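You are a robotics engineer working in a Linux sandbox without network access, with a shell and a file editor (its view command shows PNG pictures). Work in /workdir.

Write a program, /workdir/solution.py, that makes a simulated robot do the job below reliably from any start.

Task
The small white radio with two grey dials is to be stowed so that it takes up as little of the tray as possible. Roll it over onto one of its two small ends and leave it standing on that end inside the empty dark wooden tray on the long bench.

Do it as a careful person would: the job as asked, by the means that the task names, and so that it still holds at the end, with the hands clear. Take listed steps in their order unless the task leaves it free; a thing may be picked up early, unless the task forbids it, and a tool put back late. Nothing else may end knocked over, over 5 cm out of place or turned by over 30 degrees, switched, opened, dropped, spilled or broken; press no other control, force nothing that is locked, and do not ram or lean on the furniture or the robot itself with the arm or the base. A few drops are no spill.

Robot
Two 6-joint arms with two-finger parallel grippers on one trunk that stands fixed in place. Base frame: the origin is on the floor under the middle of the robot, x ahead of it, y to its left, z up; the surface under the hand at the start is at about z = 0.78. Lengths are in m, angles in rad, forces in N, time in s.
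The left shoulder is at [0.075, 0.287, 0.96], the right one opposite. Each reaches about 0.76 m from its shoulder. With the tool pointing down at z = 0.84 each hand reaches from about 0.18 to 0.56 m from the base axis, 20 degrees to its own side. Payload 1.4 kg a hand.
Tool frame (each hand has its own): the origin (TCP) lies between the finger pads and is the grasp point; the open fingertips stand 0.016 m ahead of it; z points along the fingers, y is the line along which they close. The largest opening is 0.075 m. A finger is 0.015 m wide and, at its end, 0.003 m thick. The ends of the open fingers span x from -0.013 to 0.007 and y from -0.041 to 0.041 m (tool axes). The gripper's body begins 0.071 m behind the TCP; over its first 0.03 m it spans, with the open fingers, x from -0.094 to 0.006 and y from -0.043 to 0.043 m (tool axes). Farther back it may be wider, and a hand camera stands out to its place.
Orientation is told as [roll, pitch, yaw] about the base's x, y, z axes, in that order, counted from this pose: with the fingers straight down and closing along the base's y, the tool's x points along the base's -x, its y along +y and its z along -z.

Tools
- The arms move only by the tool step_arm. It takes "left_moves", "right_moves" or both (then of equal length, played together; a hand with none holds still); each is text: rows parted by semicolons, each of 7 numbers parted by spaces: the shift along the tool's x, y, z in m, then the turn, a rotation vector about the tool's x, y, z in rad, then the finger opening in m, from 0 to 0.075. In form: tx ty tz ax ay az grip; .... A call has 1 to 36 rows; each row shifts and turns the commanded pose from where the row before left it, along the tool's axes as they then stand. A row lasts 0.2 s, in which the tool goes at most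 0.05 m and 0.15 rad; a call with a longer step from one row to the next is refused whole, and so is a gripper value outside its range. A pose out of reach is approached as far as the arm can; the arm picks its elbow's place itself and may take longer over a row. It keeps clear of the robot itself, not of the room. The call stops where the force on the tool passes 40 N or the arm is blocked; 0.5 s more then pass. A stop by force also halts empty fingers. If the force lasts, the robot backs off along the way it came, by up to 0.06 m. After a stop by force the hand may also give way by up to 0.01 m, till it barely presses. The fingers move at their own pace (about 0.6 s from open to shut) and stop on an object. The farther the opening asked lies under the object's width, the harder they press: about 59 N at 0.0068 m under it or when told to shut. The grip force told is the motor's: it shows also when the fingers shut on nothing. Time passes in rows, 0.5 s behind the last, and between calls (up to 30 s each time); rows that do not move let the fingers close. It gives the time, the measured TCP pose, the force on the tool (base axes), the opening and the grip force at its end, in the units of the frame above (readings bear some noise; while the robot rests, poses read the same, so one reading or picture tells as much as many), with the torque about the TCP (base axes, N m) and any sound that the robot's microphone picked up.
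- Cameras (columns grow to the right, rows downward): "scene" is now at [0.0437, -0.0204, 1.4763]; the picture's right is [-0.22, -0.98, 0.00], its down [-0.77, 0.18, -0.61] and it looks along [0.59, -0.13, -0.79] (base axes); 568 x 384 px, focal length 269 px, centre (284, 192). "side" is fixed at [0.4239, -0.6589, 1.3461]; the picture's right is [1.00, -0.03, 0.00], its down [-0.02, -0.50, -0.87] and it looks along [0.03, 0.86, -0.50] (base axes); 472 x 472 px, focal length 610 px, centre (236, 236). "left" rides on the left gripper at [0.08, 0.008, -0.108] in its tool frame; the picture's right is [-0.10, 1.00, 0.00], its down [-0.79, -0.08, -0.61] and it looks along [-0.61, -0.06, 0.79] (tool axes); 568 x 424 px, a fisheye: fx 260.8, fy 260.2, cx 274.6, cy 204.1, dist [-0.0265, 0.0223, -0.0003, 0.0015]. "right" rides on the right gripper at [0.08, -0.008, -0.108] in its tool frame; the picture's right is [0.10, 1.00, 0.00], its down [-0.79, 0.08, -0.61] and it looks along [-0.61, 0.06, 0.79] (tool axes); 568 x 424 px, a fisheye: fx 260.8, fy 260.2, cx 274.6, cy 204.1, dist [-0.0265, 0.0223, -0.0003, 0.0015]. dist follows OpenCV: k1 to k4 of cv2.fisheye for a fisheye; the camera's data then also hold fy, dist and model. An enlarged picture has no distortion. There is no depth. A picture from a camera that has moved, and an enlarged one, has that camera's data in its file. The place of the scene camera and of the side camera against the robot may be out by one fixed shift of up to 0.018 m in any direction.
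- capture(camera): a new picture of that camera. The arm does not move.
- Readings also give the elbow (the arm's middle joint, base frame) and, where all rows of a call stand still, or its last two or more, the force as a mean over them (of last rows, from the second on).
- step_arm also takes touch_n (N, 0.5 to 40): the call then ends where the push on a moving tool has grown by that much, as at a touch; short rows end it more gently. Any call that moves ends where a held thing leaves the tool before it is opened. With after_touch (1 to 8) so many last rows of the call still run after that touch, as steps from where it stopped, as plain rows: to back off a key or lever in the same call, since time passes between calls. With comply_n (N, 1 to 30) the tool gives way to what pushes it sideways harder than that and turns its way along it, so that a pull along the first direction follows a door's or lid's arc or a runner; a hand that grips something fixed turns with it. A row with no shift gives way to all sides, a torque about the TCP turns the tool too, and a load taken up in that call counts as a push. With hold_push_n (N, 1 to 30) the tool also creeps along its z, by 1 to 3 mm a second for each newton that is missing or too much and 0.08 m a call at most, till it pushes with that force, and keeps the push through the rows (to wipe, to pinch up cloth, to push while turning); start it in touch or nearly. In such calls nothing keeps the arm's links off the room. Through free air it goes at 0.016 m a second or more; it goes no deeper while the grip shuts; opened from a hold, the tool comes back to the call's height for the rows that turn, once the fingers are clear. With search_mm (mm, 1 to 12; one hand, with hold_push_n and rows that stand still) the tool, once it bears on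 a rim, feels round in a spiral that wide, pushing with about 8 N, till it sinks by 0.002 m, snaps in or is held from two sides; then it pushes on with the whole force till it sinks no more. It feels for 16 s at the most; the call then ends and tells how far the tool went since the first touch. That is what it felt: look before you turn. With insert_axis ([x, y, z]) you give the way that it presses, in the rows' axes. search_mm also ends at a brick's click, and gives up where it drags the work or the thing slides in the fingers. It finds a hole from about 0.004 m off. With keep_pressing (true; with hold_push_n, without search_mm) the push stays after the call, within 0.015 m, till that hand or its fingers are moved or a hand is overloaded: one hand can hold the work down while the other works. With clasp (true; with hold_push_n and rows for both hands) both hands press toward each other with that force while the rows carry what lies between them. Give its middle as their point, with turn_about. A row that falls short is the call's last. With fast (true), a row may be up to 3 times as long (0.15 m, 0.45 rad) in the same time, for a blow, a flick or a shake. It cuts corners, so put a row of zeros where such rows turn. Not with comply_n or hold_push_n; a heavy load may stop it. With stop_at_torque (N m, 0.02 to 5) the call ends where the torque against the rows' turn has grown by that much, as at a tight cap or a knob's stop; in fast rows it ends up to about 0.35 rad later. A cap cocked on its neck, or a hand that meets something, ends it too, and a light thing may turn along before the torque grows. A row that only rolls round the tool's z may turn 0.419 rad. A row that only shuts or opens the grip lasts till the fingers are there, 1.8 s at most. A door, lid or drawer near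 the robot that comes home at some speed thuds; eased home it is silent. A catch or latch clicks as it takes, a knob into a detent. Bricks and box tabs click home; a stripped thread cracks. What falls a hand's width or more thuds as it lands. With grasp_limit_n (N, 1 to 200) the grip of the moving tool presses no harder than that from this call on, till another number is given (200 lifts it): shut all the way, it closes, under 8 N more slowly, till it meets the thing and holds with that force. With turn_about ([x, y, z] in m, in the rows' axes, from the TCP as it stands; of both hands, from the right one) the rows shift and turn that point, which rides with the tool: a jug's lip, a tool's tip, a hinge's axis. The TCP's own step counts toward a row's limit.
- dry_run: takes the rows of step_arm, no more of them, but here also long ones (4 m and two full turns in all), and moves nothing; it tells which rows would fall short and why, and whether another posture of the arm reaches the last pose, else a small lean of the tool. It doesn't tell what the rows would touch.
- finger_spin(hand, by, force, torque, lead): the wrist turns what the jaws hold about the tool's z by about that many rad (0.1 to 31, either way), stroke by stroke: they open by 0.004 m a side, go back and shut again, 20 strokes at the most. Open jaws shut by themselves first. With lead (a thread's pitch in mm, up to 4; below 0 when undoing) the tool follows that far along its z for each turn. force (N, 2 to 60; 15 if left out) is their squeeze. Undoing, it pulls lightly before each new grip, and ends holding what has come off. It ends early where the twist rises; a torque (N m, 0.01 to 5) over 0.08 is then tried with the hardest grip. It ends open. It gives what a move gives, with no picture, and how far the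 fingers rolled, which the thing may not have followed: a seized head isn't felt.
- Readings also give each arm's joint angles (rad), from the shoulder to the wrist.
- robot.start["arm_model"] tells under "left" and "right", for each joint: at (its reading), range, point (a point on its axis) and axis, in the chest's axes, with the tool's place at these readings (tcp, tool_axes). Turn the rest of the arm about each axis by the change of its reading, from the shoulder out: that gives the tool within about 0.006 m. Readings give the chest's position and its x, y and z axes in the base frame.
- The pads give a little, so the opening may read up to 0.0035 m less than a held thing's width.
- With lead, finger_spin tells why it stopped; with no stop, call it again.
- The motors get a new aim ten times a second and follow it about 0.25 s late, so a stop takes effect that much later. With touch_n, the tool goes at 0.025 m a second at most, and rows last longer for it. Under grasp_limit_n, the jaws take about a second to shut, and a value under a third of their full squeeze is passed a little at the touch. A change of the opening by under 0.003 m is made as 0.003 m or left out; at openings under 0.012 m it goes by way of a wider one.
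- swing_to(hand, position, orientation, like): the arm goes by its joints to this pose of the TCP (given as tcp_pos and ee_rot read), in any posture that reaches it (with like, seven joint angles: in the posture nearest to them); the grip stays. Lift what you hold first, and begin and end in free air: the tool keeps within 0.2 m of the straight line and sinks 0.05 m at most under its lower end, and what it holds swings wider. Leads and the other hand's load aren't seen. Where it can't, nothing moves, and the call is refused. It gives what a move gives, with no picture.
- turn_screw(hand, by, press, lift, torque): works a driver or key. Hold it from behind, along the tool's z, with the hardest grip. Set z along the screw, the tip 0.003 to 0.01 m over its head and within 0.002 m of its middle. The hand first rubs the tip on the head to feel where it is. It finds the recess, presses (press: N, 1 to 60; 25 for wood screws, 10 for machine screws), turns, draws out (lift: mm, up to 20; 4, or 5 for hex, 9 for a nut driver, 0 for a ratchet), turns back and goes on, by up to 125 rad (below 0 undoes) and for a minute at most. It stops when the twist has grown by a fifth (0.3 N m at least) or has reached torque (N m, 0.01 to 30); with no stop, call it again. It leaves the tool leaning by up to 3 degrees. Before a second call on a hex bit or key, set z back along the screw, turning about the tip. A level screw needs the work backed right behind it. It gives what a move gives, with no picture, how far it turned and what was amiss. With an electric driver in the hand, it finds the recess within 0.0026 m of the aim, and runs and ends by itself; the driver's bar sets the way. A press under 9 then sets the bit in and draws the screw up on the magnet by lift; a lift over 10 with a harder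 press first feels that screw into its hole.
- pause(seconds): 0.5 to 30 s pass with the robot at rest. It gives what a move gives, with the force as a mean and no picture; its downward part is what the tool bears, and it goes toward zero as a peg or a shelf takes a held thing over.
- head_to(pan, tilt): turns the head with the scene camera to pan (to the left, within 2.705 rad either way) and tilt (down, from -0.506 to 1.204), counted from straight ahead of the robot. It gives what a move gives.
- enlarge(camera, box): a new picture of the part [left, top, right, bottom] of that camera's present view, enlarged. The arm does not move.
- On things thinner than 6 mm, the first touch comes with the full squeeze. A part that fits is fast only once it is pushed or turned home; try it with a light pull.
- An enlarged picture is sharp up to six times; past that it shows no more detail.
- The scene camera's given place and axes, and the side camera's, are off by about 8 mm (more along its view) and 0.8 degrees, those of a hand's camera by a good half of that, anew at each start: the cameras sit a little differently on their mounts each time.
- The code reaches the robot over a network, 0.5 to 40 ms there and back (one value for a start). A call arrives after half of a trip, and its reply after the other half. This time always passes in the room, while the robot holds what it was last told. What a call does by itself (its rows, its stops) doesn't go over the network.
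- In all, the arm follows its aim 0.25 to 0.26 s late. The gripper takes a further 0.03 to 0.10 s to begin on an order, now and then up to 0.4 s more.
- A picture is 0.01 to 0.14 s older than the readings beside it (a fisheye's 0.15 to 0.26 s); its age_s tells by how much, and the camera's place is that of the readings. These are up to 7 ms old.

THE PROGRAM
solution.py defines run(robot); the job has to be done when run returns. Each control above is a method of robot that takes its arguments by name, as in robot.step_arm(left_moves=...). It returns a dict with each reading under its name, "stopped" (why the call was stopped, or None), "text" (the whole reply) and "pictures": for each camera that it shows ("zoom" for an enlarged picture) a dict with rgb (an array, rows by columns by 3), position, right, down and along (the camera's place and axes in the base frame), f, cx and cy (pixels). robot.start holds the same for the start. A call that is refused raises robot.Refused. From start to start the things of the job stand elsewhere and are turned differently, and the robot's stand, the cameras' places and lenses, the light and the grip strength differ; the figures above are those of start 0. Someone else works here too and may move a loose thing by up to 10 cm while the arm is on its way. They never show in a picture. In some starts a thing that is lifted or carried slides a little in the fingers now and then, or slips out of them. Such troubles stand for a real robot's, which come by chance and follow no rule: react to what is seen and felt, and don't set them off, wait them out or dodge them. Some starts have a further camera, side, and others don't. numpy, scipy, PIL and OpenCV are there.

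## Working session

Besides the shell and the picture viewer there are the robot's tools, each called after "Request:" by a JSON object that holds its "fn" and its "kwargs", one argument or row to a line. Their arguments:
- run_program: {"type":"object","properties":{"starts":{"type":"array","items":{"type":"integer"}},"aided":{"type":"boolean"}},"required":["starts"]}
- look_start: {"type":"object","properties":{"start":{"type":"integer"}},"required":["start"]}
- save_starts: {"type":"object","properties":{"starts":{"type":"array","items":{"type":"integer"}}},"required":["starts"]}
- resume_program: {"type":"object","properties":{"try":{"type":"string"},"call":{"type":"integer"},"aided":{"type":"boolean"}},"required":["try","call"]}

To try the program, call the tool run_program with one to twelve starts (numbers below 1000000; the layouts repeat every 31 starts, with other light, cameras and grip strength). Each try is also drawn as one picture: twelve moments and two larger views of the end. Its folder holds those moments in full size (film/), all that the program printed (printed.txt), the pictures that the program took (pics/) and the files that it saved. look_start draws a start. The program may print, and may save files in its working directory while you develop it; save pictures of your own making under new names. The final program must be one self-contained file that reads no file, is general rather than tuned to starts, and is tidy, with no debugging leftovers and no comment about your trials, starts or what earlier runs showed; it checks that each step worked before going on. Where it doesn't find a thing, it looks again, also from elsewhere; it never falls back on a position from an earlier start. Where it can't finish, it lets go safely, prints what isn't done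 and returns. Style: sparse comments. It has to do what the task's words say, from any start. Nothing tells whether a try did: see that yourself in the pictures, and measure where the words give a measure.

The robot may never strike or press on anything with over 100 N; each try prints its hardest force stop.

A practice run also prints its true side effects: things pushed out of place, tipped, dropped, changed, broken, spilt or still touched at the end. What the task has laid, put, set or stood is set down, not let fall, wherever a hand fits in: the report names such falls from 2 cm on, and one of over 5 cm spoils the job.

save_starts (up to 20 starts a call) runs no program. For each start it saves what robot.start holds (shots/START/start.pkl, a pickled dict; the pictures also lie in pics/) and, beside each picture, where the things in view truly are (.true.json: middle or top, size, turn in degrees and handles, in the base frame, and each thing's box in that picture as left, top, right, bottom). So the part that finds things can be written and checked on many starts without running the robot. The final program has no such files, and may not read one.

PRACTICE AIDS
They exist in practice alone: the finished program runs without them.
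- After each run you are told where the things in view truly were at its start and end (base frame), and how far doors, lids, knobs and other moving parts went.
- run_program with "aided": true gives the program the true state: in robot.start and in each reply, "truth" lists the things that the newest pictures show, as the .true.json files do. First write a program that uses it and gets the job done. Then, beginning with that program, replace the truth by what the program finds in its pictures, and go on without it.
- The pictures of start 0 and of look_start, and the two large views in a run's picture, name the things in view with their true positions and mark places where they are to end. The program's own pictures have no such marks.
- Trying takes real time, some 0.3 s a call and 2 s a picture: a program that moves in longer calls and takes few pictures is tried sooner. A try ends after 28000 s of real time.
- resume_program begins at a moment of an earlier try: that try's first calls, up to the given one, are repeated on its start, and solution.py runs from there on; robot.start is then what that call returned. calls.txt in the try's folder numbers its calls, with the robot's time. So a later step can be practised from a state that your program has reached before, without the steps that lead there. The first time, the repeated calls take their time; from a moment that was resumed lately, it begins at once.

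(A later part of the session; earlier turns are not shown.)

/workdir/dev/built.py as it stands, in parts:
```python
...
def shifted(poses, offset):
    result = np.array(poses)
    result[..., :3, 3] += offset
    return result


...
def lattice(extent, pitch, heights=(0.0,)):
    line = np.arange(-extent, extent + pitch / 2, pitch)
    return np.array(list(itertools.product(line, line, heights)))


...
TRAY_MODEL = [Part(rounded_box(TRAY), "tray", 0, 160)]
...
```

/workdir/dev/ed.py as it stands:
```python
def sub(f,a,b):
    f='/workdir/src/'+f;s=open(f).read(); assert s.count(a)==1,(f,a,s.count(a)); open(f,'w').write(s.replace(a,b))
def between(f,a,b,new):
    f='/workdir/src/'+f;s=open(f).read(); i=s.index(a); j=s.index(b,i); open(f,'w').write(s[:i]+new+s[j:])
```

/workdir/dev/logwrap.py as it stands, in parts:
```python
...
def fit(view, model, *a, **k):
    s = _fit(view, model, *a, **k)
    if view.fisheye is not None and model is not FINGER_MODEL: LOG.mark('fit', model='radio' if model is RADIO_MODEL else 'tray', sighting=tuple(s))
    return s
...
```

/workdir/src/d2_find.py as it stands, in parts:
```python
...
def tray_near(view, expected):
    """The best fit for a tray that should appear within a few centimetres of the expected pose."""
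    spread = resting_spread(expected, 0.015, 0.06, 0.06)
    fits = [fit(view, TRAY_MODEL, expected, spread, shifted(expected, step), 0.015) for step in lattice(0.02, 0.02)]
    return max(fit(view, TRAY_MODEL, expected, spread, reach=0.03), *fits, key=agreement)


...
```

```bash
cd /workdir; cat src/c_plan.py src/e_motion.py
```

```text
# ---------------------------------------------------------------- planning

def hand_spheres():
    """Spheres (x, y, z, radius) in the tool frame that cover the open hand and its camera."""
    edges = [((0.004, 0.040, 0.014, 0.003), (0.0, 0.053, -0.060, 0.010)),
             ((-0.008, 0.040, 0.014, 0.003), (-0.084, 0.052, -0.058, 0.009))]
    finger = [tuple(sphere) for tip, root in edges for sphere in np.linspace(tip, root, 6)]
    finger.append((-0.045, 0.054, -0.058, 0.010))
    body = [(x, y, -0.086, 0.015) for x in (-0.007, -0.032, -0.057, -0.082) for y in (0.0, 0.03)]
    rest = [(-0.044, 0, -0.125, 0.033), (-0.044, 0, -0.17, 0.035), (0.088, 0, -0.118, 0.026),
            (0.055, 0, -0.122, 0.012), (0.02, 0, -0.125, 0.012)]
    mirrored = [(x, -y, z, r) for x, y, z, r in finger + body if y]
    return np.array(finger + body + rest + mirrored)


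HAND = hand_spheres()
FINGERS = np.abs(HAND[:, 1]) > 0.035
PADS = np.array(list(itertools.product((-0.013, 0.007), (-OPEN / 2, OPEN / 2), (FINGERTIP, 0.0, -0.02, -0.04))))
CAMERA = np.array([[0.08, 0.0, -0.108]])
RADIO_CORNERS = np.array(list(itertools.product((-1, 1), repeat=3))) * RADIO.half
RADIO_EXTENT = np.vstack([RADIO_CORNERS, *(DIAL_TOPS + [0, side * DIAL_RADIUS, 0] for side in (-1, 1))])
RADIO_BELTS = np.vstack([RADIO_CORNERS * [length, 1, 1] for length in (0.2, 0.6)] + [RADIO_EXTENT])
MOUNT = (np.array([0.0, 0.0, 0.45]), np.array([0.15, 0.45, 0.45]))
RIM = BENCH + 2 * TRAY.half[2]
CARRY_HEIGHT = RIM + 0.045
HOVER = 0.03
STANDOFF = 0.085
STEPS_BACK = (0.02, 0.04, 0.06, STANDOFF)
AMPLE = 0.3

# `grip` is the tool's pose in the radio's frame, `goal` the pose in which the radio is to be left.
Plan = namedtuple("Plan", "side grip goal ease score")


def dial_distance(points):
    """Distance of points, given in the radio's frame, from the nearer dial."""
    radial = np.hypot(np.abs(points[..., 0]) - DIAL_TOPS[1, 0], points[..., 1] - DIAL_TOPS[1, 1]) - DIAL_RADIUS
    axial = np.abs(points[..., 2] - DIAL_TOPS[1, 2] + 0.01) - 0.01
    return np.hypot(np.maximum(radial, 0), np.maximum(axial, 0)) + np.minimum(np.maximum(radial, axial), 0)


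def radio_distance(points, rounding=0.0):
    return np.minimum(box_distance(points, RADIO.half, rounding), dial_distance(points))


def inside_tray(tray, points):
    """How far points lie inside the tray's walls, seen from above."""
    return -box_distance(local(tray, points)[..., :2], TRAY.half[:2] - TRAY_WALL)


def wall_distance(tray, points):
    above = local(tray, points)[..., 2] - TRAY.half[2]
    beside = np.abs(inside_tray(tray, points) + TRAY_WALL / 2) - TRAY_WALL / 2
    return np.hypot(np.maximum(above, 0), np.maximum(beside, 0)) + np.minimum(np.maximum(above, beside), 0)


def underside(radios):
    return transform(radios, RADIO_EXTENT)[..., 2].min(-1)


def top_axis(radio):
    """Index and sign of the radio's own axis that points up."""
    index = int(np.argmax(np.abs(radio[2, :3])))
    return index, np.sign(radio[2, index])


def levelled(thing):
    index, sign = top_axis(thing)
    return pose(turn_between(sign * thing[:3, index], UP) @ thing[:3, :3], thing[:3, 3])


def backed_off(tools, distance=STANDOFF):
    return shifted(tools, -distance * tools[..., :3, 2])


def raised(arm, tools, grip):
    """The tool poses, moved up as far as it takes for the hand and the radio in it to pass over the tray."""
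    for _ in range(2):
        hand = (transform(tools, HAND[:, :3])[..., 2] - HAND[:, 3]).min(-1)
        lowest = np.minimum(underside(tools @ np.linalg.inv(grip)), hand)
        tools = arm.eased(shifted(tools, np.maximum(CARRY_HEIGHT - lowest, 0)[..., None] * UP))
    return tools


def straddles(grips):
    """Whether the open hand, at these poses in the radio's frame, touches neither body nor dials."""
    spheres = transform(grips, HAND[:, :3])
    body, dials = box_distance(spheres, RADIO.half) - HAND[:, 3], dial_distance(spheres) - HAND[:, 3]
    return np.all((body > np.where(FINGERS, 0.001, 0.012)) & (dials > np.where(FINGERS, 0.004, 0.014)), axis=-1)


def centred(tools, radio):
    """The tool poses, each moved across to where both open fingers keep farthest from the radio."""
    options = np.array([shifted(tools, step * tools[:, :3, 1]) for step in np.linspace(-0.008, 0.008, 33)])
    room = box_distance(local(radio, transform(options, PADS)), *RADIO).min(-1)
    return options[np.argmax(room, axis=0), np.arange(len(tools))]


def squared(grip):
    """The grip once the shut fingers have brought the radio into line between them."""
    closing = np.round(grip[:3, 1])
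    return pose(turn_between(grip[:3, 1], closing) @ grip[:3, :3], grip[:3, 3] * (1 - np.abs(closing)))


class Room:
    """Tray and radio on the bench. `clutter` tells for points how likely something else stands there."""

    def __init__(self, tray, radio, clutter):
        self.tray, self.radio, self.clutter = tray, radio, clutter

    def floor(self, points):
        return BENCH + TRAY_FLOOR * (inside_tray(self.tray, points) > 0)

    def distance(self, points):
        return np.min([wall_distance(self.tray, points), box_distance(points - MOUNT[0], MOUNT[1]),
                       points[..., 2] - self.floor(points)], axis=0)

    def ease(self, arm, tools):
        """1 where the arm has ample room in its joints and around the hand, 0 or less where it has none."""
        _, margin, motors = arm.inverse(tools)
        hand = (self.distance(transform(tools, HAND[:, :3])) - HAND[:, 3]).min(-1)
        clearance = np.minimum(hand, self.distance(motors).min(-1) - 0.045)
        return np.minimum(np.minimum(margin / 0.2, (clearance - 0.005) / 0.02), 1)

    def clearance(self, arm, tools):
        """The distance of the empty hand and the wrist from the radio and everything else."""
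        points = np.concatenate([transform(tools, HAND[:, :3]), arm.inverse(tools)[2]], axis=-2)
        distance = np.minimum(self.distance(points), radio_distance(local(self.radio, points)))
        return (distance - [*HAND[:, 3], 0.045, 0.045]).min(-1)

    def route(self, arm, start, end):
        """A path for the empty hand, bent up and toward the shoulder to keep well off radio and tray."""
        path = arm.path(start, end)
        along = np.arange(1, len(path) + 1)[:, None] / len(path)
        arch = np.minimum(1, 3 * np.minimum(along, 1 - along))
        inward = unit((arm.base - path[:, :3, 3]) * [1, 1, 0])

        def bent(size):
            return arm.eased(shifted(path, arch * (size[0] * UP + size[1] * inward)), margin=0.0)

        def cost(size):
            tools = bent(size)
            closeness = np.maximum(0.07 - self.clearance(arm, tools), 0) / 0.02
            return np.sum(closeness ** 2 + (np.minimum(arm.inverse(tools)[1], 0) / 0.05) ** 2) + sum(size)

        return arm.path(start, *bent(min(itertools.product((0, 0.03, 0.06, 0.09), repeat=2), key=cost))[::-3][::-1])

    def way_over(self, arm, start, end, grip):
        """A path over the tray's rim for the loaded hand, to above its end. It rolls only as far as it must."""
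        radio = np.linalg.inv(grip)
        turning = np.concatenate([start[None], arm.path(start, raised(arm, end, grip))])
        centres = (turning @ radio)[:, :3, 3] - arm.base
        headings = np.arctan2(centres[:, 1], centres[:, 0])
        turning[:, :3, :3] = turn(np.outer(headings[-1] - headings, UP)) @ turning[:, :3, :3]
        turning = raised(arm, shifted(turning, (end @ radio - turning @ radio)[:, :3, 3]), grip)
        first = max(np.flatnonzero(self.ease(arm, turning[:-1]) < AMPLE) + 1, default=0)
        return raised(arm, arm.path(start, turning[first]), grip)

    def way_round(self, arm, start, end, grip):
        """A path that rolls the radio about its middle, down at the end's height as far as the walls allow."""
        radio = np.linalg.inv(grip)
        tools = np.concatenate([start[None], arm.path(start, end)])
        radios = tools @ radio
        offsets = np.linspace(radios[0, :3, 3], radios[-1, :3, 3], len(tools)) - radios[:, :3, 3]
        offsets[:, 2] = underside(radios[-1]) - underside(radios)
        lifts = np.arange(0, 0.1, 0.005)
        options = arm.eased(np.array([shifted(tools, offsets + lift * UP) for lift in lifts]), margin=0.04)
        walls = wall_distance(self.tray, transform(options @ radio, RADIO_BELTS)).min(-1) - 0.028
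        hands = self.distance(transform(options, HAND[:, :3])) - HAND[:, 3] - 0.02
        motors = self.distance(arm.inverse(options)[2]) - 0.06
        room = np.minimum(walls, np.concatenate([hands, motors], axis=-1).min(-1))
        needed = (lifts[:, None] * (room < min(room[0, -1], 0) - 0.001)).max(0)
        needed[0] = -offsets[0, 2]
        steps = np.arange(len(tools))
        heights = np.maximum((needed - 0.012 * np.abs(steps[:, None] - steps)).max(1), 0)
        tools = arm.eased(shifted(tools, offsets + heights[:, None] * UP), margin=0.04)
        return arm.path(start, *tools[2:-1:2], end)


def hooking(grasp, radio, side):
    """Poses that lead the fingers past sides with little room to spare.

    The hand is canted, lays the lower finger against its side of the radio and then straightens as it goes in."""
    index, sign = top_axis(radio)
    up, across = sign * radio[:3, index], side * grasp[:3, 1]
    tips = backed_off(grasp, -FINGERTIP)
    steepness = -grasp[:3, 2] @ up
    tips = backed_off(tips, (RADIO.half[index] + 0.002 - (tips - radio)[:3, 3] @ up) / steepness)
    canted = pose(turn(0.25 * np.cross(up, across)) @ tips[:3, :3], tips[:3, 3])
    return backed_off(np.array([shifted(canted, 0.009 * across + 0.025 * up), shifted(canted, 0.009 * across),
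                                shifted(canted, -0.007 * across),
                                shifted(backed_off(tips, -0.012 / steepness), -0.006 * across)]), FINGERTIP)


def grips(radio, shallow=0.0):
    """Tool poses in the radio's frame that keep off the dials, each with the end to go on top and a merit."""
    index, sign = top_axis(radio)
    axes = np.eye(3)
    closing = axes[2] if index == 1 else axes[1]
    if index == 0:
        sides = [(sign, face * axes[2], np.radians(np.arange(20, 91, 10))) for face in (-1, 1)]
    else:
        sides = [(end, sign * axes[index], np.radians(np.arange(0, 76, 5))) for end in (-1, 1)]
    for end, near, leans in sides:
        for lean, flip, offset in itertools.product(leans, (-1, 1), (0.0, 0.01, 0.02, 0.03, 0.04)):
            z = -np.cos(lean) * near - np.sin(lean) * end * axes[0]
            y = flip * closing
            grip = pose(np.column_stack([np.cross(y, z), y, z]), end * offset * axes[0] + (0.004 + shallow) * near)
            if straddles(np.array([backed_off(grip, distance) for distance in (0, 0.02, 0.04)])).all():
                yield grip, end, -4 * offset - 150 * offset ** 2 - 30 * shallow


def standing_goals(room, end):
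    """Poses of the radio on its end inside the tray, with a merit for lying near the middle."""
    upright = turn_between(np.array([end, 0.0, 0.0]), UP)
    offsets = lattice(0.05, 0.025, [TRAY_FLOOR + RADIO.half[0] - TRAY.half[2]])
    turns = [turn(yaw * UP) @ upright for yaw in np.radians(np.arange(0, 360, 10))]
    goals = [pose(rotation, place) for place in transform(room.tray, offsets) for rotation in turns]
    return np.array(goals), np.repeat(-4 * np.linalg.norm(offsets[:, :2], axis=1), len(turns))


def slanted(goals, grip, slant):
    """The goals, tipped onto an edge so that the hand comes in more steeply."""
    tipped = goals @ pose(turn(slant * unit(np.cross(goals[0, 2, :3], grip[:3, 2]))))
    return shifted(tipped, (underside(goals) - underside(tipped))[:, None] * UP)


def grasp_rating(arm, room, radios, grip):
    """The ease of gripping radios so, and a merit for a free view and for keeping away from clutter."""
    grasps = radios @ grip
    nearest = arm.eased(grasps)
    tools = arm.eased(np.array([backed_off(nearest, step) for step in (0, *STEPS_BACK)]))
    tipped = np.linalg.norm(tools[0] - grasps, axis=(-2, -1)) / np.sqrt(2)
    ease = np.minimum(room.ease(arm, tools).min(0), 1 - tipped / 0.3)
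    sight = np.linspace(transform(grasps, CAMERA)[..., 0, :], radios[..., :3, 3], 20)
    blocked = wall_distance(room.tray, sight).min(0) < 0.005
    crowded = room.clutter(transform(grasps, HAND[:, :3])).mean(-1)
    return ease * straddles(np.linalg.inv(radios) @ tools[:3]).all(0), -0.3 * blocked - crowded


def way_out(grip, up):
    """Poses in the radio's frame that draw the open hand off it, and upward where body and dials leave room."""
    for slope in (0.8, 0.4, 0.0):
        way = np.array([shifted(backed_off(grip, step), slope * step * up) for step in STEPS_BACK])
        if straddles(way).all():
            break
    return way


def place_ease(arm, room, goals, grip):
    """The ease of setting the radio down at these goals and of leaving it there."""
    up = goals[..., 2, :3].reshape(-1, 3)[0]
    tools = [grip, shifted(grip, HOVER * up), *way_out(grip, up)]
    return room.ease(arm, np.array([goals @ tool for tool in tools])).min(0)


def best_goal(side, arm, room, grip, goals, merits, cap=1.0):
    """The plan with the goal that suits this grip best, or None. Ease counts up to `cap`."""
    reachable = arm.inverse(goals @ grip)[1] > 0
    if not reachable.any():
        return None
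    goals, merits = goals[reachable], merits[reachable]
    eases = place_ease(arm, room, goals, grip)
    scores = np.minimum(eases, cap) + 0.2 * eases + merits
    best = np.argmax(np.where(eases > 0, scores, -np.inf))
    return Plan(side, grip, goals[best], min(eases[best], cap), scores[best]) if eases[best] > 0 else None


def plans(arms, room, goals_for, shallow=0.0):
    """For each grip and arm that can take the radio, the best of the goals for the end that is gripped."""
    for grip, end, grip_merit in grips(room.radio, shallow):
        for side, arm in arms.items():
            ease, merit = grasp_rating(arm, room, room.radio, grip)
            plan = ease > 0 and best_goal(side, arm, room, grip, *goals_for[end], cap=ease)
            if plan:
                camera_on_top = (plan.goal @ grip)[2, 0] > 0
                yield plan._replace(score=plan.score + 0.2 * ease + merit + grip_merit + 0.4 * camera_on_top)


def handy_places(arms, room, standing):
    """Free places on the bench, rated by how easily the radio could be stood in the tray from there."""
    lying = levelled(room.radio)
    spots = lattice(0.28, 0.04) + [0.45, 0.0, BENCH + lying[2, 3] - underside(lying)]
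    turns = [turn(yaw * UP) @ lying[:3, :3] for yaw in np.radians(np.arange(0, 360, 20))]
    places = np.array([pose(rotation, spot) for spot in spots if 0.3 < spot[0] < 0.6 for rotation in turns])
    around = transform(places, np.vstack([RADIO_CORNERS * 1.2, RADIO_CORNERS * [0.4, 1.4, 1.4]]))
    around[..., 2] = BENCH
    places = places[(inside_tray(room.tray, around).max(-1) < -0.04) & (room.clutter(around).max(-1) < 0.5)]
    merits = np.full(len(places), -np.inf)
    for grip, end, grip_merit in grips(lying):
        for side, arm in arms.items():
            reachable = arm.inverse(places @ grip)[1] > 0.15
            finish = reachable.any() and end * grip[0, 0] > 0 and best_goal(side, arm, room, grip, *standing[end])
            if finish:
                ease, merit = grasp_rating(arm, room, places[reachable], grip)
                merit += np.where(np.minimum(ease, finish.ease) > AMPLE, np.minimum(ease, finish.ease), -np.inf)
                merits[reachable] = np.maximum(merits[reachable], merit + grip_merit)
    merits -= 2 * np.linalg.norm(places[:, :3, 3] - lying[:3, 3], axis=1)
    return places[np.isfinite(merits)], merits[np.isfinite(merits)]


def choose_plan(arms, room, failed_grasps):
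    """Straight into the tray where that is easy, else first to a handier place on the bench."""
    def merit(plan):
        repeats = sum(np.all(np.less(gap(room.radio @ plan.grip, grasp), (0.025, 0.2))) for grasp in failed_grasps)
        return plan.ease > AMPLE, plan.score - 0.1 * repeats ** 2

    standing = {end: standing_goals(room, end) for end in (-1, 1)}
    options = list(plans(arms, room, standing))
    if not any(plan.ease > AMPLE for plan in options):
        handy = handy_places(arms, room, standing)
        for shallow in (0.0, 0.012):
            options += plans(arms, room, {-1: handy, 1: handy}, shallow)
    if not options:
        raise Setback("neither hand can get a grip on the radio where it lies")
    return max(options, key=merit)


# ---------------------------------------------------------------- moving

ASIDE = 0.55


def straight(start, end, stride=0.02, swing=0.08):
    shift, spin = difference(start, end)
    count = max(1, int(np.ceil(max(np.linalg.norm(shift) / stride, np.linalg.norm(spin) / swing))))
    return np.array([start @ pose(turn(spin * t), shift * t) for t in np.arange(1, count + 1) / count])


class Hand:
    """One arm. `tool` is the pose read, `target` the pose wanted, `aim` the pose commanded to get it."""

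    def __init__(self, robot, side):
        self.robot, self.side = robot, side
        self.arm = Kinematics(robot.start["arm_model"][side], np.array(robot.start["chest position"]))
        self.opening = OPEN
        self.load = 0.0
        self.trim = np.zeros(6)
        self.read(robot.start)
        self.aim = self.target = self.tool
        self.aim_known = True
        # The camera sits a little to one side on its mount; the fingers in its picture show by how much.
        view = View(robot.start["pictures"][side])
        fingers = fit(view, FINGER_MODEL, self.tool, [0.005] * 3 + [1e-4] * 3, reach=0.015)
        self.camera_slip = local(self.tool, fingers.pose[:3, 3])[1] * (fingers.found.min() > 0.25)

    def read(self, reply):
        rotation = Rotation.from_euler("xyz", reply[self.side + "_ee_rot"]).as_matrix() @ TOOL_DOWN
        self.tool = pose(rotation, reply[self.side + "_tcp_pos"])
        self.width = reply[self.side + "_gripper_width"]

    @property
    def holding(self):
        return self.opening < OPEN and self.width > 2 * RADIO.half[1] - 0.012

    def move(self, path, load=None, trim=None):
        """Run through the poses. The aim allows for the load, and leads each joint by what friction holds back."""
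        joints, margins, _ = self.arm.inverse(path)
        if margins.min() < -0.3:
            raise Setback(f"the {self.side} arm cannot reach that far")
        start = self.arm.inverse(self.target)[0]
        if len(joints) > 3:
            padded = np.vstack([start, start, joints, joints[-1], joints[-1]])
            joints = (padded[:-2] + padded[1:-1] + padded[2:]) / 3
        loads = np.linspace(self.load, self.load if load is None else load, len(joints) + 1)[1:]
        steps = joints - np.vstack([start, start, start, joints])[:len(joints)]
        trims = self.arm.FRICTION * np.tanh(steps / 0.005) if trim is None else [trim]
        aims = []
        for q, weight, extra in zip(joints, loads, trims):
            aim = self.arm.forward(q - self.arm.sag(q, weight) + extra)
            aims.extend(straight(aims[-1] if aims else self.aim, aim, 0.048, 0.145))
        self.target, self.load, self.trim = self.arm.forward(joints[-1]), loads[-1], trims[-1]
        for first in range(0, len(aims), 36):
            self._send(aims[first:first + 36])

    def _send(self, aims):
        rows = [np.concatenate([*difference(a, b), [self.opening]]) for a, b in zip([self.aim, *aims], aims)]
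        text = ";".join(" ".join(f"{value:.6f}" for value in row) for row in rows)
        reply = self.robot.step_arm(**{self.side + "_moves": text})
        self.read(reply)
        self.aim = aims[-1]
        if reply["stopped"]:
            self.load, self.trim = self.load * self.holding, np.zeros(6)
            joints = self.arm.inverse(self.tool)[0]
            self.target, self.aim = self.tool, self.arm.forward(joints - self.arm.sag(joints, self.load))
            self.aim_known = False
            raise Setback(f"the {self.side} arm stopped: {reply['stopped']}")

    def go(self, target, stride=0.02, **allowances):
        self.move(straight(self.target, target, stride), **allowances)

    def go_toward(self, target, stride=0.02):
        """Go as much of the way as the arm can reach."""
        path = self.arm.eased(straight(self.target, target, stride), margin=0.0)
        path = path[np.cumprod(self.arm.inverse(path)[1] > -0.1, dtype=bool)]
        if len(path):
            self.move(path)

    def rest(self):
        """Let the soft arm come to rest after a long move."""
        self.read(self.robot.pause(seconds=1.5))

    def settle(self, tries=2):
        """Take out what friction leaves between the reading and the target."""
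        for _ in range(tries):
            distance, twist = gap(self.tool, self.target)
            if distance < 0.003 and twist < 0.02:
                break
            error = self.arm.inverse(self.target)[0] - self.arm.inverse(self.tool)[0]
            self.move(self.target[None], trim=np.clip(self.trim + 0.8 * error, -0.04, 0.04))

    def fingers(self, opening):
        self.opening = opening
        self._send([self.aim] * 3)

    def reach_out(self, room, target):
        drawn_in = self.arm.retracted(self.arm.heading(target))
        self.move(np.concatenate([self.arm.path(self.target, drawn_in), room.route(self.arm, drawn_in, target)]))
        self.rest()

    def park(self, room=None, turned_out=ASIDE):
        """Draw the hand in, then swing it to the side, out of the scene camera's way."""
        heading = np.copysign(turned_out, self.arm.base[1])
        drawn_in, aside = self.arm.retracted(self.arm.heading(self.target)), self.arm.retracted(heading)
        if gap(self.target, aside)[0] > 0.02:
            inward = room.route(self.arm, self.target, drawn_in) if room else self.arm.path(self.target, drawn_in)
            self.move(np.concatenate([inward, self.arm.path(drawn_in, aside)]))
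        if not self.aim_known:
            self.read(self.robot.swing_to(hand=self.side, position=aside[:3, 3].tolist(),
                                          orientation=[0, 0, heading]))
            self.aim, self.aim_known = aside, True

    def look(self, *covers):
        """The hand camera's view, in which the fingers and the given things hide what is behind them."""
        tool, width = self.tool, self.width
        picture = self.robot.capture(camera=self.side)["pictures"][self.side]
        return View(picture, lambda points: hand_distance(local(tool, points), width), *covers,
                    correction=-self.camera_slip * tool[:3, 1])
```

```bash
cd /workdir; cat src/f_survey.py src/g_job.py; cat build.sh; cat dev/t30.py
```

```text
# ---------------------------------------------------------------- surveying

HEAD_POSES = [(0.0, 0.98), (-0.5, 0.9), (0.5, 0.9), (0.0, 1.2), (0.0, 0.7)]


def enlarged(robot, camera, view, centre, size):
    half = view.focal[0] * size / np.linalg.norm(centre - view.eye) * np.array([1.4, 1.0])
    half = np.minimum(half, view.size / 2 - 1)
    middle = np.clip(view.project(centre), half, view.size - half)
    box = [int(value) for value in (*(middle - half), *(middle + half))]
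    return View(robot.enlarge(camera=camera, box=box)["pictures"]["zoom"], *view.covers, correction=view.correction)


def find_tray(view, enough=0.6):
    fits = [refine_tray(view, guess) for _, guess in tray_candidates(view)[:3]]
    best = max(fits, key=lambda sighting: sighting.found[0], default=None)
    return best.pose if best and best.found[0] > enough else None


def find_radio(robot, camera, view):
    """The first sure sighting among the white patches, or else the best of the fair ones."""
    fits = []
    for _, guess in radio_candidates(view)[:3]:
        close_up = enlarged(robot, camera, view, guess[:3, 3], 0.14)
        for finder, handicap in ((flat_radio, 0.0), (leaning_radio, 0.1)):
            sighting = finder(close_up, guess[:3, 3])
            fits.append((conviction(sighting) - handicap, sighting.pose))
            if fits[-1][0] > 0.95:
                return sighting.pose
    score, radio = max(fits, key=lambda entry: entry[0], default=(0, None))
    return radio if score > 0.72 else None


def on_bench(tray):
    return levelled(pose(tray[:3, :3], [*tray[:2, 3], BENCH + TRAY.half[2]]))


def clutter_map(view, tray, radio):
    """A function that tells for low points whether something other than tray or radio lies under them."""
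    bare = view.maps["wood"].copy()
    for model, thing in ((TRAY_MODEL, tray), (RADIO_MODEL, radio)):
        for part in model:
            rim, normals = outline(part, thing, view.eye)
            cv2.fillConvexPoly(bare, view.project(rim + 0.015 * normals).astype(np.int32), 1.0)
    bare = cv2.blur(bare, (5, 5))

    def clutter(points):
        feet = points * [1, 1, 0] + BENCH * UP
        return (1 - view.sample(bare, view.project(feet))) * ramp(points[..., 2] - BENCH, 0.1, 0.05)

    return clutter


def viewpoints(robot, hands):
    """Camera names and pictures: from the head, then with the arms farther aside, then from the hands."""
    for turned_out in (ASIDE, 1.0):
        for hand in hands.values():
            hand.park(turned_out=turned_out)
        for pan, tilt in HEAD_POSES:
            robot.head_to(pan=pan, tilt=tilt)
            yield "scene", robot.capture(camera="scene")["pictures"]["scene"]
    for hand in hands.values():
        hand.park(turned_out=0.0)
        yield hand.side, robot.capture(camera=hand.side)["pictures"][hand.side]
        hand.park()


def survey(robot, hands):
    """Find tray and radio, from one viewpoint after another."""
    tray, correction = None, np.zeros(3)
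    for camera, picture in viewpoints(robot, hands):
        seen = find_tray(View(picture))
        if seen is not None:
            # The tray stands on the bench, which shows by how much the camera's height is out.
            tray = on_bench(seen)
            correction = (tray - seen)[:3, 3]
        if tray is None:
            continue
        view = View(picture, tray_cover(tray), correction=correction)
        radio = find_radio(robot, camera, view)
        if radio is None:
            continue
        room = Room(tray, radio, clutter_map(view, tray, radio))
        resting = levelled(radio)
        drop = underside(resting) - room.floor(resting[:3, 3])
        if abs(drop) < 0.02 and gap(resting, radio)[1] < 0.08:
            room.radio = shifted(resting, -drop * UP)
        return room
    raise Setback("the tray is not to be seen" if tray is None else "the radio is not to be seen")


def stands_in(tray, radio, slant=0.0):
    """Whether the radio is upright on one end, on the tray's floor and within its walls."""
    relative = np.linalg.inv(tray) @ radio
    return (abs(relative[2, 0]) > np.cos(slant + 0.1)
            and abs(underside(relative) + TRAY.half[2] - TRAY_FLOOR) < 0.005
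            and inside_tray(tray, transform(radio, RADIO_CORNERS)).min() > -0.008)


# ---------------------------------------------------------------- handling

TRANSFERS = 10


class Transfer:
    """Takes the radio and sets it down as planned.

    The arm's readings are off by an amount that depends on its posture: `bias` leads from the room's frame
    to the frame of the readings, as last seen by the cameras."""

    def __init__(self, hand, room, plan):
        self.hand, self.room = hand, room
        self.grip, self.goal = plan.grip, plan.goal
        self.bias = np.eye(4)

    @property
    def held(self):
        return self.hand.tool @ np.linalg.inv(self.grip)

    @property
    def span(self):
        return 2 * RADIO.half @ np.abs(self.grip[:3, 1])

    def carry_out(self):
        self.approach()
        self.grasp()
        bias, grasp = self.bias, self.room.radio @ self.grip
        try:
            self.lift()
            if inside_tray(self.room.tray, self.goal[:3, 3]) > 0:
                self.stand_in_tray()
            else:
                self.lay_down()
        except Setback:
            if self.hand.holding and not attempt(self.put_back, bias, grasp):
                self.let_down()
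            raise
        self.room.radio = self.goal

    def approach(self):
        hand, grasp = self.hand, self.room.radio @ self.grip
        hand.reach_out(self.room, hand.arm.eased(shifted(backed_off(hand.arm.eased(grasp)), 0.04 * UP)))
        self.sight_radio(0.045)
        self.advance(self.way_in(grasp, STANDOFF, 0.02))
        if OPEN - self.span < 0.01:
            self.hook_in(grasp)
        else:
            self.advance(self.way_in(grasp, 0.055, 0.015))
        self.advance(self.way_in(grasp, 0.0, 0.01))

    def way_in(self, grasp, short_by, stride):
        """A path along the fingers, to that far short of the grasp."""
        arm = self.hand.arm
        end = backed_off(arm.eased(self.bias @ grasp, margin=0.04), short_by)
        return centred(straight(self.hand.target, arm.eased(end, margin=0.04), stride), self.bias @ self.room.radio)

    def advance(self, path):
        hand = self.hand
        hand.move(path)
        if gap(hand.tool, hand.target)[0] < 0.025:
            hand.settle()
        if gap(hand.tool, hand.target)[0] > 0.012:
            raise Setback("something is in the hand's way")
        self.sight_radio(0.015)

    def hook_in(self, grasp):
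        hand = self.hand
        above, *rest = max((hooking(grasp, self.room.radio, side) for side in (-1, 1)),
                           key=lambda tools: self.room.ease(hand.arm, tools).min())
        self.advance(straight(hand.target, hand.arm.eased(self.bias @ above, margin=0.04)))
        for tool in rest:
            hand.go(hand.arm.eased(self.bias @ tool, margin=0.0), 0.005)
        if (hand.tool - hand.target)[2, 3] > 0.008:
            raise Setback("a finger has landed on the radio")

    def sight_radio(self, tolerance):
        """Update the bias from the radio on the bench, unless it has been moved."""
        radio = self.room.radio
        expected = self.bias @ radio
        view = self.hand.look(tray_cover(self.bias @ self.room.tray))
        if view.in_sight(outline(RADIO_MODEL[0], expected, view.eye)[0]).mean() < 0.3:
            return
        sighting = radio_near(view, radio, expected, tolerance)
        if sighting.found[0] < 0.37 * sighting.seen[0] or gap(expected, sighting.pose)[0] > tolerance:
            raise Setback("the radio is no longer where it was")
        self.bias = sighting.pose @ np.linalg.inv(radio)

    def grasp(self):
        hand = self.hand
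        self.grip = squared(np.linalg.inv(self.bias @ self.room.radio) @ hand.tool)
        hand.fingers(0.0)
        if abs(hand.width - self.span) > 0.006:
            raise Setback("the fingers did not close on the radio's sides")

    def lift(self):
        hand = self.hand
        hand.go(shifted(hand.target, 0.006 * UP), 0.002, load=RADIO_WEIGHT)
        self.rise()
        hand.settle()
        if not self.sight_grip(hand.look()) or box_distance(self.grip[:3, 3], RADIO.half) > -0.003:
            raise Setback("the radio has slid to the fingertips")
        self.bias = np.eye(4)

    def rise(self):
        hand = self.hand
        hand.go(raised(hand.arm, hand.target, self.grip), 0.015, load=RADIO_WEIGHT)

    def sight_grip(self, view):
        """Update the grip from where the radio now sits between the fingers. Tells whether it was seen there."""
        if not self.hand.holding:
            raise Setback("the radio has slipped out of the fingers")
        tool = self.hand.tool
        closing = np.abs(self.grip[:3, 1]) > 0.7
        steady, slid = ([*np.where(closing, 0.004, 0.02), *np.where(closing, swing, 0.02)] for swing in (0.03, 0.08))
        sighting = fit(view, RADIO_MODEL, self.held, steady)
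        if sighting.found[0] < 0.8 * sighting.seen[0]:
            swings = [pose(turn([0, swing, 0])) for swing in np.arange(-0.8, 0.9, 0.1)]
            slides = lattice(0.052, 0.004) @ tool[:3, [0, 2, 1]].T
            for _, start in search(view, RADIO_MODEL, tool @ swings @ np.linalg.inv(self.grip), slides, 0.003)[:4]:
                other = fit(view, RADIO_MODEL, start, slid)
                sighting = other if other.found[0] > sighting.found[0] + 0.1 else sighting
        if sighting.found[0] > 0.35:
            self.grip = np.linalg.inv(sighting.pose) @ tool
        return sighting.found[0] > 0.35

    def cross(self):
        """Bring the radio over its goal, above the tray's rim."""
        hand = self.hand
        self.rise()
        hand.move(self.room.way_over(hand.arm, hand.target, self.bias @ self.goal @ self.grip, self.grip))
        hand.rest()

    def roll(self, tool):
        hand = self.hand
        way = self.room.way_round(hand.arm, np.linalg.inv(self.bias) @ hand.target, tool, self.grip)
        hand.move(hand.arm.eased(self.bias @ way, margin=0.0))
        hand.rest()

    def sight_tray(self):
        """Look at grip and tray and update the bias; the head camera helps where the tray is not as expected."""
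        hand, room = self.hand, self.room
        view = hand.look()
        self.sight_grip(view)
        view.covers.append(radio_cover(self.held, 0.003))
        sighting = tray_near(view, self.bias @ room.tray)
        if sighting.found[0] < max(0.15, 0.8 * sighting.seen[0]):
            tray = find_tray(View(hand.robot.capture(camera="scene")["pictures"]["scene"]), enough=0.35)
            other = sighting if tray is None else tray_near(view, self.bias @ on_bench(tray))
            if agreement(other) > agreement(sighting) + 0.05:
                room.tray, sighting = on_bench(tray), other
            if sighting.found[0] < max(0.1, 0.6 * sighting.seen[0]):
                if tray is None or gap(tray, room.tray)[0] > 0.025:
                    raise Setback("the tray is not to be seen under the hand")
                return
        self.bias = sighting.pose @ np.linalg.inv(room.tray)

    def reachable(self, goals):
        return self.hand.arm.inverse(self.bias @ goals @ self.grip)[1] > 0

    def goal_holds(self):
        return (place_ease(self.hand.arm, self.room, self.goal, self.grip) > 0 and self.reachable(self.goal)
                and inside_tray(self.room.tray, transform(self.goal, RADIO_CORNERS)).min() > 0.015)

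    def choose_goal(self):
        """Suit the goal to tray and grip as last seen. Let go at a slight slant, the radio rights itself."""
        hand, room = self.hand, self.room
        upright, merits = standing_goals(room, np.sign(self.goal[2, 0]))
        options = []
        for slant in (0.0, 0.08, 0.16):
            goals = slanted(upright, self.grip, slant)
            within = self.reachable(goals)
            options.append(best_goal(hand.side, hand.arm, room, self.grip, goals[within], merits[within], 0.75))
        if not any(options):
            raise Setback("the radio cannot be stood in the tray with this grip")
        self.goal = max(filter(None, options), key=lambda plan: min(plan.ease, AMPLE)).goal

    def stand_in_tray(self):
        self.choose_goal()
        self.cross()
        self.sight_tray()
        for _ in range(5):
            self.choose_goal()
            self.roll(shifted(self.goal @ self.grip, HOVER * UP))
            self.sight_tray()
            if not self.goal_holds():
                continue
            self.touch_down()
            self.sight_tray()
            if stands_in(self.bias @ self.room.tray, self.held, slant=gap(levelled(self.goal), self.goal)[1]):
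                return
        raise Setback("the radio would not come to stand upright in the tray")

    def lay_down(self):
        self.cross()
        self.roll(raised(self.hand.arm, self.goal @ self.grip, self.grip))
        self.sight_grip(self.hand.look())
        self.touch_down()

    def touch_down(self):
        """Lower the radio to its goal and let the surface take its weight."""
        hand, radio = self.hand, np.linalg.inv(self.grip)
        tool = self.bias @ self.goal @ self.grip
        hand.go(hand.arm.eased(shifted(tool, 0.7 * HOVER * UP), margin=0.0), 0.01)
        hand.settle()
        hand.go(hand.arm.eased(tool, margin=0.0), 0.005)
        hand.move(np.array([hand.target] * 5), load=0.0)
        for _ in range(2):
            hand.go(shifted(hand.target, (underside(hand.tool @ radio) - underside(hand.target @ radio)) * UP), 0.004)

    def put_back(self, bias, grasp):
        """Lay the radio down where it was taken from, as flat as the present grip allows."""
        lying = self.room.radio
        goals = np.array([lying, *straight(lying, grasp @ np.linalg.inv(self.grip), stride=0.1)])
        goals = shifted(goals, (underside(lying) - underside(goals))[:, None] * UP)
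        self.goal = goals[np.argmax(np.minimum(self.room.ease(self.hand.arm, goals @ self.grip), 0))]
        self.bias = bias
        self.lay_down()

    def let_down(self):
        """Lower the radio on the spot, so that it does not fall when the fingers open."""
        hand = self.hand
        if hand.holding:
            hand.go_toward(shifted(hand.target, (self.room.floor(self.held[:3, 3]) - underside(self.held)) * UP), 0.004)

    def withdraw(self):
        hand = self.hand
        radio = hand.target @ np.linalg.inv(self.grip)
        away = radio @ way_out(self.grip, radio[2, :3])[-1] if hand.holding else backed_off(hand.target)
        hand.load = 0.0
        hand.fingers(OPEN)
        hand.go_toward(away, 0.01)
        hand.go_toward(shifted(backed_off(hand.target, 0.015), 0.03 * UP))
        hand.park(self.room)


def attempt(step, *arguments):
    """Tells whether the step worked."""
    try:
        step(*arguments)
    except Setback as setback:
        print(f"Setback: {setback}.")
        return False
    return True


def run(robot):
    hands = {side: Hand(robot, side) for side in ("left", "right")}
    arms = {side: hand.arm for side, hand in hands.items()}
    failed_grasps, set_down = [], True
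    try:
        for transfers_left in range(TRANSFERS, -1, -1):
            standing = False
            room = survey(robot, hands)
            standing = stands_in(room.tray, room.radio)
            if standing and set_down:
                print("Done: the radio stands on its end inside the tray.")
                return
            if not transfers_left:
                raise Setback("too many attempts have failed")
            plan = choose_plan(arms, room, failed_grasps)
            grasp, transfer = room.radio @ plan.grip, Transfer(hands[plan.side], room, plan)
            set_down = attempt(transfer.carry_out)
            if not set_down:
                failed_grasps.append(grasp)
            if not attempt(transfer.withdraw):
                attempt(transfer.withdraw)
    except (Setback, robot.Refused) as reason:
        state = "stands in the tray but was not set down by hand" if standing else "was not seen standing in the tray"
        print(f"Not done: the radio {state}, because {reason}.")
#!/bin/bash
cd /workdir
if [ "$1" = final ]; then cat src/*.py > solution.py
elif [ "$1" = drops ]; then cat src/*.py dev/logwrap.py dev/drops.py | sed "s/\[DROPS\]/[$2]/" > solution.py
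else cat src/*.py dev/logwrap.py $2 > solution.py; fi
python -m pyflakes solution.py 2>/dev/null; python -c "import ast;ast.parse(open('solution.py').read())"; wc -l solution.py
from viz import *
from S import *
import os
if not os.path.exists('trayset.pkl') or 'new' in sys.argv:
    out=[]
    for d in sorted(glob.glob('/workdir/runs/*/log.pkl')):
        run=d.split('/')[-2]
        if int(run[:3])<14: continue
        s,L=load(run)
        for f in frames(run):
            if f['key'] in('left','right') and f['tag']=='sight_grip' or (f['key'] in('left','right') and f['tag']=='sight_tray'):
                end=[e for n,name,kw,e in L if name=='mark' and kw=='/sight_grip' and n==f['n']]
                if f['tag']!='sight_tray' or not end or not f['radio_t']: continue
                side=f['side'];pic0=dict(s['pictures'][side]);pic0['rgb']=cv2.imread(f'/workdir/runs/{run}/pics/000_{side}.png')[...,::-1].copy();t0=toolof(s,side)
                fg=fit(View(pic0),FINGER_MODEL,t0,[0.005]*3+[1e-4]*3,reach=0.015);slip=local(t0,fg.pose[:3,3])[1]*(fg.found.min()>0.25)
                if f['tray'] is None: continue
                out.append(dict(run=run,n=f['n'],pic=f['pic'],tool=f['tool'],width=f['reply'][side+'_gripper_width'],slip=slip,bias=f['info']['bias'],tray=f['info']['room_tray'],grip=end[0]['grip'],rel=np.array(f['radio_t']['centre'])-f['tray'][:3,3],tilt=f['radio_t']['tilt']))
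    pickle.dump(out,open('trayset.pkl','wb'))
D=pickle.load(open('trayset.pkl','rb'))
def view_of(d):
    tool,width=d['tool'],d['width'];held=tool@np.linalg.inv(d['grip'])
    return View(d['pic'],lambda p:hand_distance(local(tool,p),width),radio_cover(held,.003),correction=-d['slip']*tool[:3,1]),held
if __name__=='__main__':
    m=np.mean([d['pic']['rgb'].mean(-1)>12 for d in D],0);ys,xs=np.nonzero(m<.3)
    for c in((284,212),(274,204)): print(c,np.percentile(np.hypot(xs-c[0],ys-c[1]),[0,1,10]))
    print(set((d['pic']['cx'],d['pic']['cy'],d['pic']['f']) for d in D))
    mont([(m*255).astype(np.uint8)],'/workdir/pics/a.png')
    for d in D[::9]:
        g=d['pic']['rgb'].mean(-1);ys,xs=np.mgrid[:424,:568];r=np.hypot(xs-d['pic']['cx'],ys-d['pic']['cy'])
        print(d['pic']['f'],[int(g[(r>a)&(r<a+4)].mean()) for a in range(264,300,4)])
```

```bash
cd /workdir/dev; python - <<'E'
from ed import *
sub('d2_find.py','''    fits = [fit(view, TRAY_MODEL, expected, spread, shifted(expected, step), 0.015) for step in lattice(0.02, 0.02)]
    return max(fit(view, TRAY_MODEL, expected, spread, reach=0.03), *fits, key=agreement)
''','''    starts = [shifted(expected, offset) for offset in lattice(0.04, 0.02, (-0.02, 0.0, 0.02))]
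    return max((fit(view, TRAY_MODEL, expected, spread, start, 0.015) for start in starts), key=agreement)
''')
E
cd ..; grep -n "def tray_near" -A6 src/d2_find.py; ./build.sh; cat dev/logwrap.py | head -80
```

```text
40:def tray_near(view, expected):
41-    """The best fit for a tray that should appear within a few centimetres of the expected pose."""
42-    spread = resting_spread(expected, 0.015, 0.06, 0.06)
43-    starts = [shifted(expected, offset) for offset in lattice(0.04, 0.02, (-0.02, 0.0, 0.02))]
44-    return max((fit(view, TRAY_MODEL, expected, spread, start, 0.015) for start in starts), key=agreement)
45-
46-
1353 solution.py


# ---- development wrapper
import pickle as _pickle, traceback as _tb
class _Log:
    def __init__(self, robot):
        self._r = robot; self.start = robot.start; self.Refused = robot.Refused; self.log = []; self.n = 0; self.last = robot.start
    def __getattr__(self, name):
        f = getattr(self._r, name)
        def call(**kw):
            r = f(**kw); self.n += 1
            e = {k: v for k, v in r.items() if k != 'pictures'}
            e['pictures'] = {c: {a: b for a, b in p.items() if a != 'rgb'} for c, p in r.get('pictures', {}).items()}
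            self.log.append((self.n, name, kw, e)); self.last = r
            return r
        return call
    def mark(self, tag, **kw): self.log.append((self.n, 'mark', tag, kw))
def _wrap(cls, name):
    f = getattr(cls, name)
    def g(self, *a, **k):
        LOG.mark(name, side=self.hand.side, grip=self.grip, goal=self.goal, bias=self.bias, room_radio=self.room.radio, room_tray=self.room.tray, target=self.hand.target)
        try: return f(self, *a, **k)
        except Setback as e: LOG.mark('setback', why=str(e)); raise
        finally: LOG.mark('/' + name, grip=self.grip, goal=self.goal, bias=self.bias)
    setattr(cls, name, g)
for _n in [n for n in vars(Transfer) if not n.startswith('_') and n != 'carry_out' and callable(getattr(Transfer, n))]: _wrap(Transfer, _n)
_fit = fit
def fit(view, model, *a, **k):
    s = _fit(view, model, *a, **k)
    if view.fisheye is not None and model is not FINGER_MODEL: LOG.mark('fit', model='radio' if model is RADIO_MODEL else 'tray', sighting=tuple(s))
    return s
_choose = choose_plan
def choose_plan(*a):
    p = _choose(*a); LOG.mark('plan', ease=p.ease); return p
_survey = survey
def survey(*a):
    LOG.mark('survey'); r = _survey(*a); LOG.mark('/survey', room_radio=r.radio, room_tray=r.tray); return r
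_run = run
def run(robot):
    global LOG
    LOG = _Log(robot)
    try: _run(LOG)
    finally:
        s = {k: v for k, v in robot.start.items() if k != 'pictures'}
        s['pictures'] = {c: {a: b for a, b in p.items() if a != 'rgb'} for c, p in robot.start.get('pictures', {}).items()}
        _pickle.dump((s, LOG.log), open('log.pkl', 'wb'))
```

Request:
{"fn": "run_program", "kwargs": {
  "starts": [22,23],
  "aided": true
}}

```text
start 22: the program ran to its end; ended at 78 s after 42 calls; force stops 0; side effects: none; picture: runs/029_start22/film.png
truly, at the start (base frame, m): battery radio middle [0.506, -0.188, 0.815], turned 176.0 degrees; wooden desk tray middle [0.352, 0.194, 0.807], turned -90.0 degrees; battery radio tuning dial middle [0.473, -0.183, 0.858], turned to 0.0 degrees (shut 0.0, open 270.0); battery radio volume dial middle [0.539, -0.187, 0.858], turned to 0.0 degrees (shut 0.0, open 240.0); visitor badge middle [0.46, -0.28, 0.78], turned -87.0 degrees; postal scale tare key middle [0.452, -0.495, 0.81], slid to -0.0 (shut 0.0, open 0.002); postal scale middle [0.53, -0.44, 0.799], turned -90.0 degrees; taxi receipt middle [0.47, 0.38, 0.781], its own corners [[0.43, 0.412, 0.78], [0.425, 0.355, 0.78], [0.51, 0.348, 0.78], [0.515, 0.405, 0.78]], 100% lying open
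truly, at the end (base frame, m): battery radio middle [0.374, 0.145, 0.859], turned -137.0 degrees; wooden desk tray middle [0.352, 0.194, 0.807], turned -90.0 degrees; postal scale tare key middle [0.452, -0.495, 0.81], slid to -0.0 (shut 0.0, open 0.002); battery radio tuning dial middle [0.331, 0.149, 0.892], turned to 0.0 degrees (shut 0.0, open 270.0); taxi receipt middle [0.47, 0.38, 0.781], its own corners [[0.43, 0.412, 0.78], [0.425, 0.355, 0.78], [0.51, 0.348, 0.78], [0.515, 0.405, 0.78]], 100% lying open; visitor badge middle [0.46, -0.28, 0.78], turned -87.0 degrees; postal scale middle [0.53, -0.44, 0.799], turned -90.0 degrees; battery radio volume dial middle [0.331, 0.149, 0.826], turned to 0.0 degrees (shut 0.0, open 240.0)
truly, parts that move: battery radio tuning dial turns from 0 (shut) to 270 (open) degrees: 0 at the start, 0 to 0 on the way, 0 at the end; battery radio volume dial turns from 0 (shut) to 240 (open) degrees: 0 at the start, 0 to 0 on the way, 0 at the end; postal scale tare key slides from 0 (shut) to 2 (open) mm: -0 at the start, -0 to -0 on the way, -0 at the end; sharpener crank turns from 0 (shut) to 360 (open) degrees: 0 at the start, 0 to 0 on the way, 0 at the end; label printer print key slides from 0 (shut) to 2 (open) mm: -0 at the start, -0 to -0 on the way, -0 at the end; label printer lid turns from 0 (shut) to 95 (open) degrees: -0 at the start, -0 to -0 on the way, -0 at the end; heavy stapler lever turns from 0 (shut) to 50 (open) degrees: -0 at the start, -0 to -0 on the way, -0 at the end
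Done: the radio stands on its end inside the tray.

start 23: the program ran to its end; ended at 144 s after 86 calls; force stops 0; side effects: none; picture: runs/029_start23/film.png
truly, at the start (base frame, m): battery radio middle [0.587, -0.161, 0.815], turned -33.0 degrees; wooden desk tray middle [0.334, 0.038, 0.807], turned 173.0 degrees; battery radio volume dial middle [0.558, -0.145, 0.858], turned to -0.0 degrees (shut 0.0, open 240.0); taxi receipt middle [0.52, 0.33, 0.781], its own corners [[0.48, 0.362, 0.78], [0.475, 0.306, 0.78], [0.56, 0.298, 0.78], [0.565, 0.355, 0.78]], 100% lying open; visitor badge middle [0.51, -0.33, 0.78], turned -87.0 degrees; battery radio tuning dial middle [0.613, -0.181, 0.858], turned to -0.0 degrees (shut 0.0, open 270.0); top bench drawer near the plant middle [0.438, 0.28, 0.64], slid to 0.0 (shut 0.0, open 0.39); postal scale tare key middle [0.502, -0.545, 0.81], slid to -0.0 (shut 0.0, open 0.002); postal scale middle [0.58, -0.49, 0.799], turned -90.0 degrees
truly, at the end (base frame, m): battery radio middle [0.313, 0.062, 0.859], turned 89.0 degrees; wooden desk tray middle [0.334, 0.038, 0.807], turned 173.0 degrees; postal scale tare key middle [0.502, -0.545, 0.81], slid to -0.0 (shut 0.0, open 0.002); visitor badge middle [0.51, -0.33, 0.78], turned -87.0 degrees; taxi receipt middle [0.52, 0.33, 0.781], its own corners [[0.48, 0.362, 0.78], [0.475, 0.306, 0.78], [0.56, 0.298, 0.78], [0.565, 0.355, 0.78]], 100% lying open; postal scale middle [0.58, -0.49, 0.799], turned -90.0 degrees; plant leaf middle [0.2, 0.831, 0.917], turned to -0.1 degrees (shut -40.0, open 40.0); battery radio volume dial middle [0.334, 0.023, 0.892], turned to 0.0 degrees (shut 0.0, open 240.0); top bench drawer near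 the plant middle [0.438, 0.28, 0.64], slid to 0.0 (shut 0.0, open 0.39); battery radio tuning dial middle [0.334, 0.023, 0.826], turned to 0.0 degrees (shut 0.0, open 270.0)
truly, parts that move: battery radio volume dial turns from 0 (shut) to 240 (open) degrees: -0 at the start, -0 to 0.1 on the way, 0 at the end; battery radio tuning dial turns from 0 (shut) to 270 (open) degrees: -0 at the start, -0 to -0 on the way, 0 at the end; top bench drawer near the plant slides from 0 (shut) to 390 (open) mm: 0 at the start, 0 to 0 on the way, 0 at the end; postal scale tare key slides from 0 (shut) to 2 (open) mm: -0 at the start, -0 to -0 on the way, -0 at the end; plant leaf turns from -40 (shut) to 40 (open) degrees: -0.1 at the start, -0.1 to -0.1 on the way, -0.1 at the end; label printer print key slides from 0 (shut) to 2 (open) mm: -0 at the start, -0 to -0 on the way, -0 at the end; two-hole punch lever turns from 0 (shut) to 50 (open) degrees: -0 at the start, -0 to -0 on the way, -0 at the end; label printer lid turns from 0 (shut) to 95 (open) degrees: -0 at the start, -0 to -0 on the way, -0 at the end
Setback: the right arm stopped: stopped in row 5 (right hand): the held thing left the tool; the commanded pose is now the measured one.
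Done: the radio stands on its end inside the tray.
```

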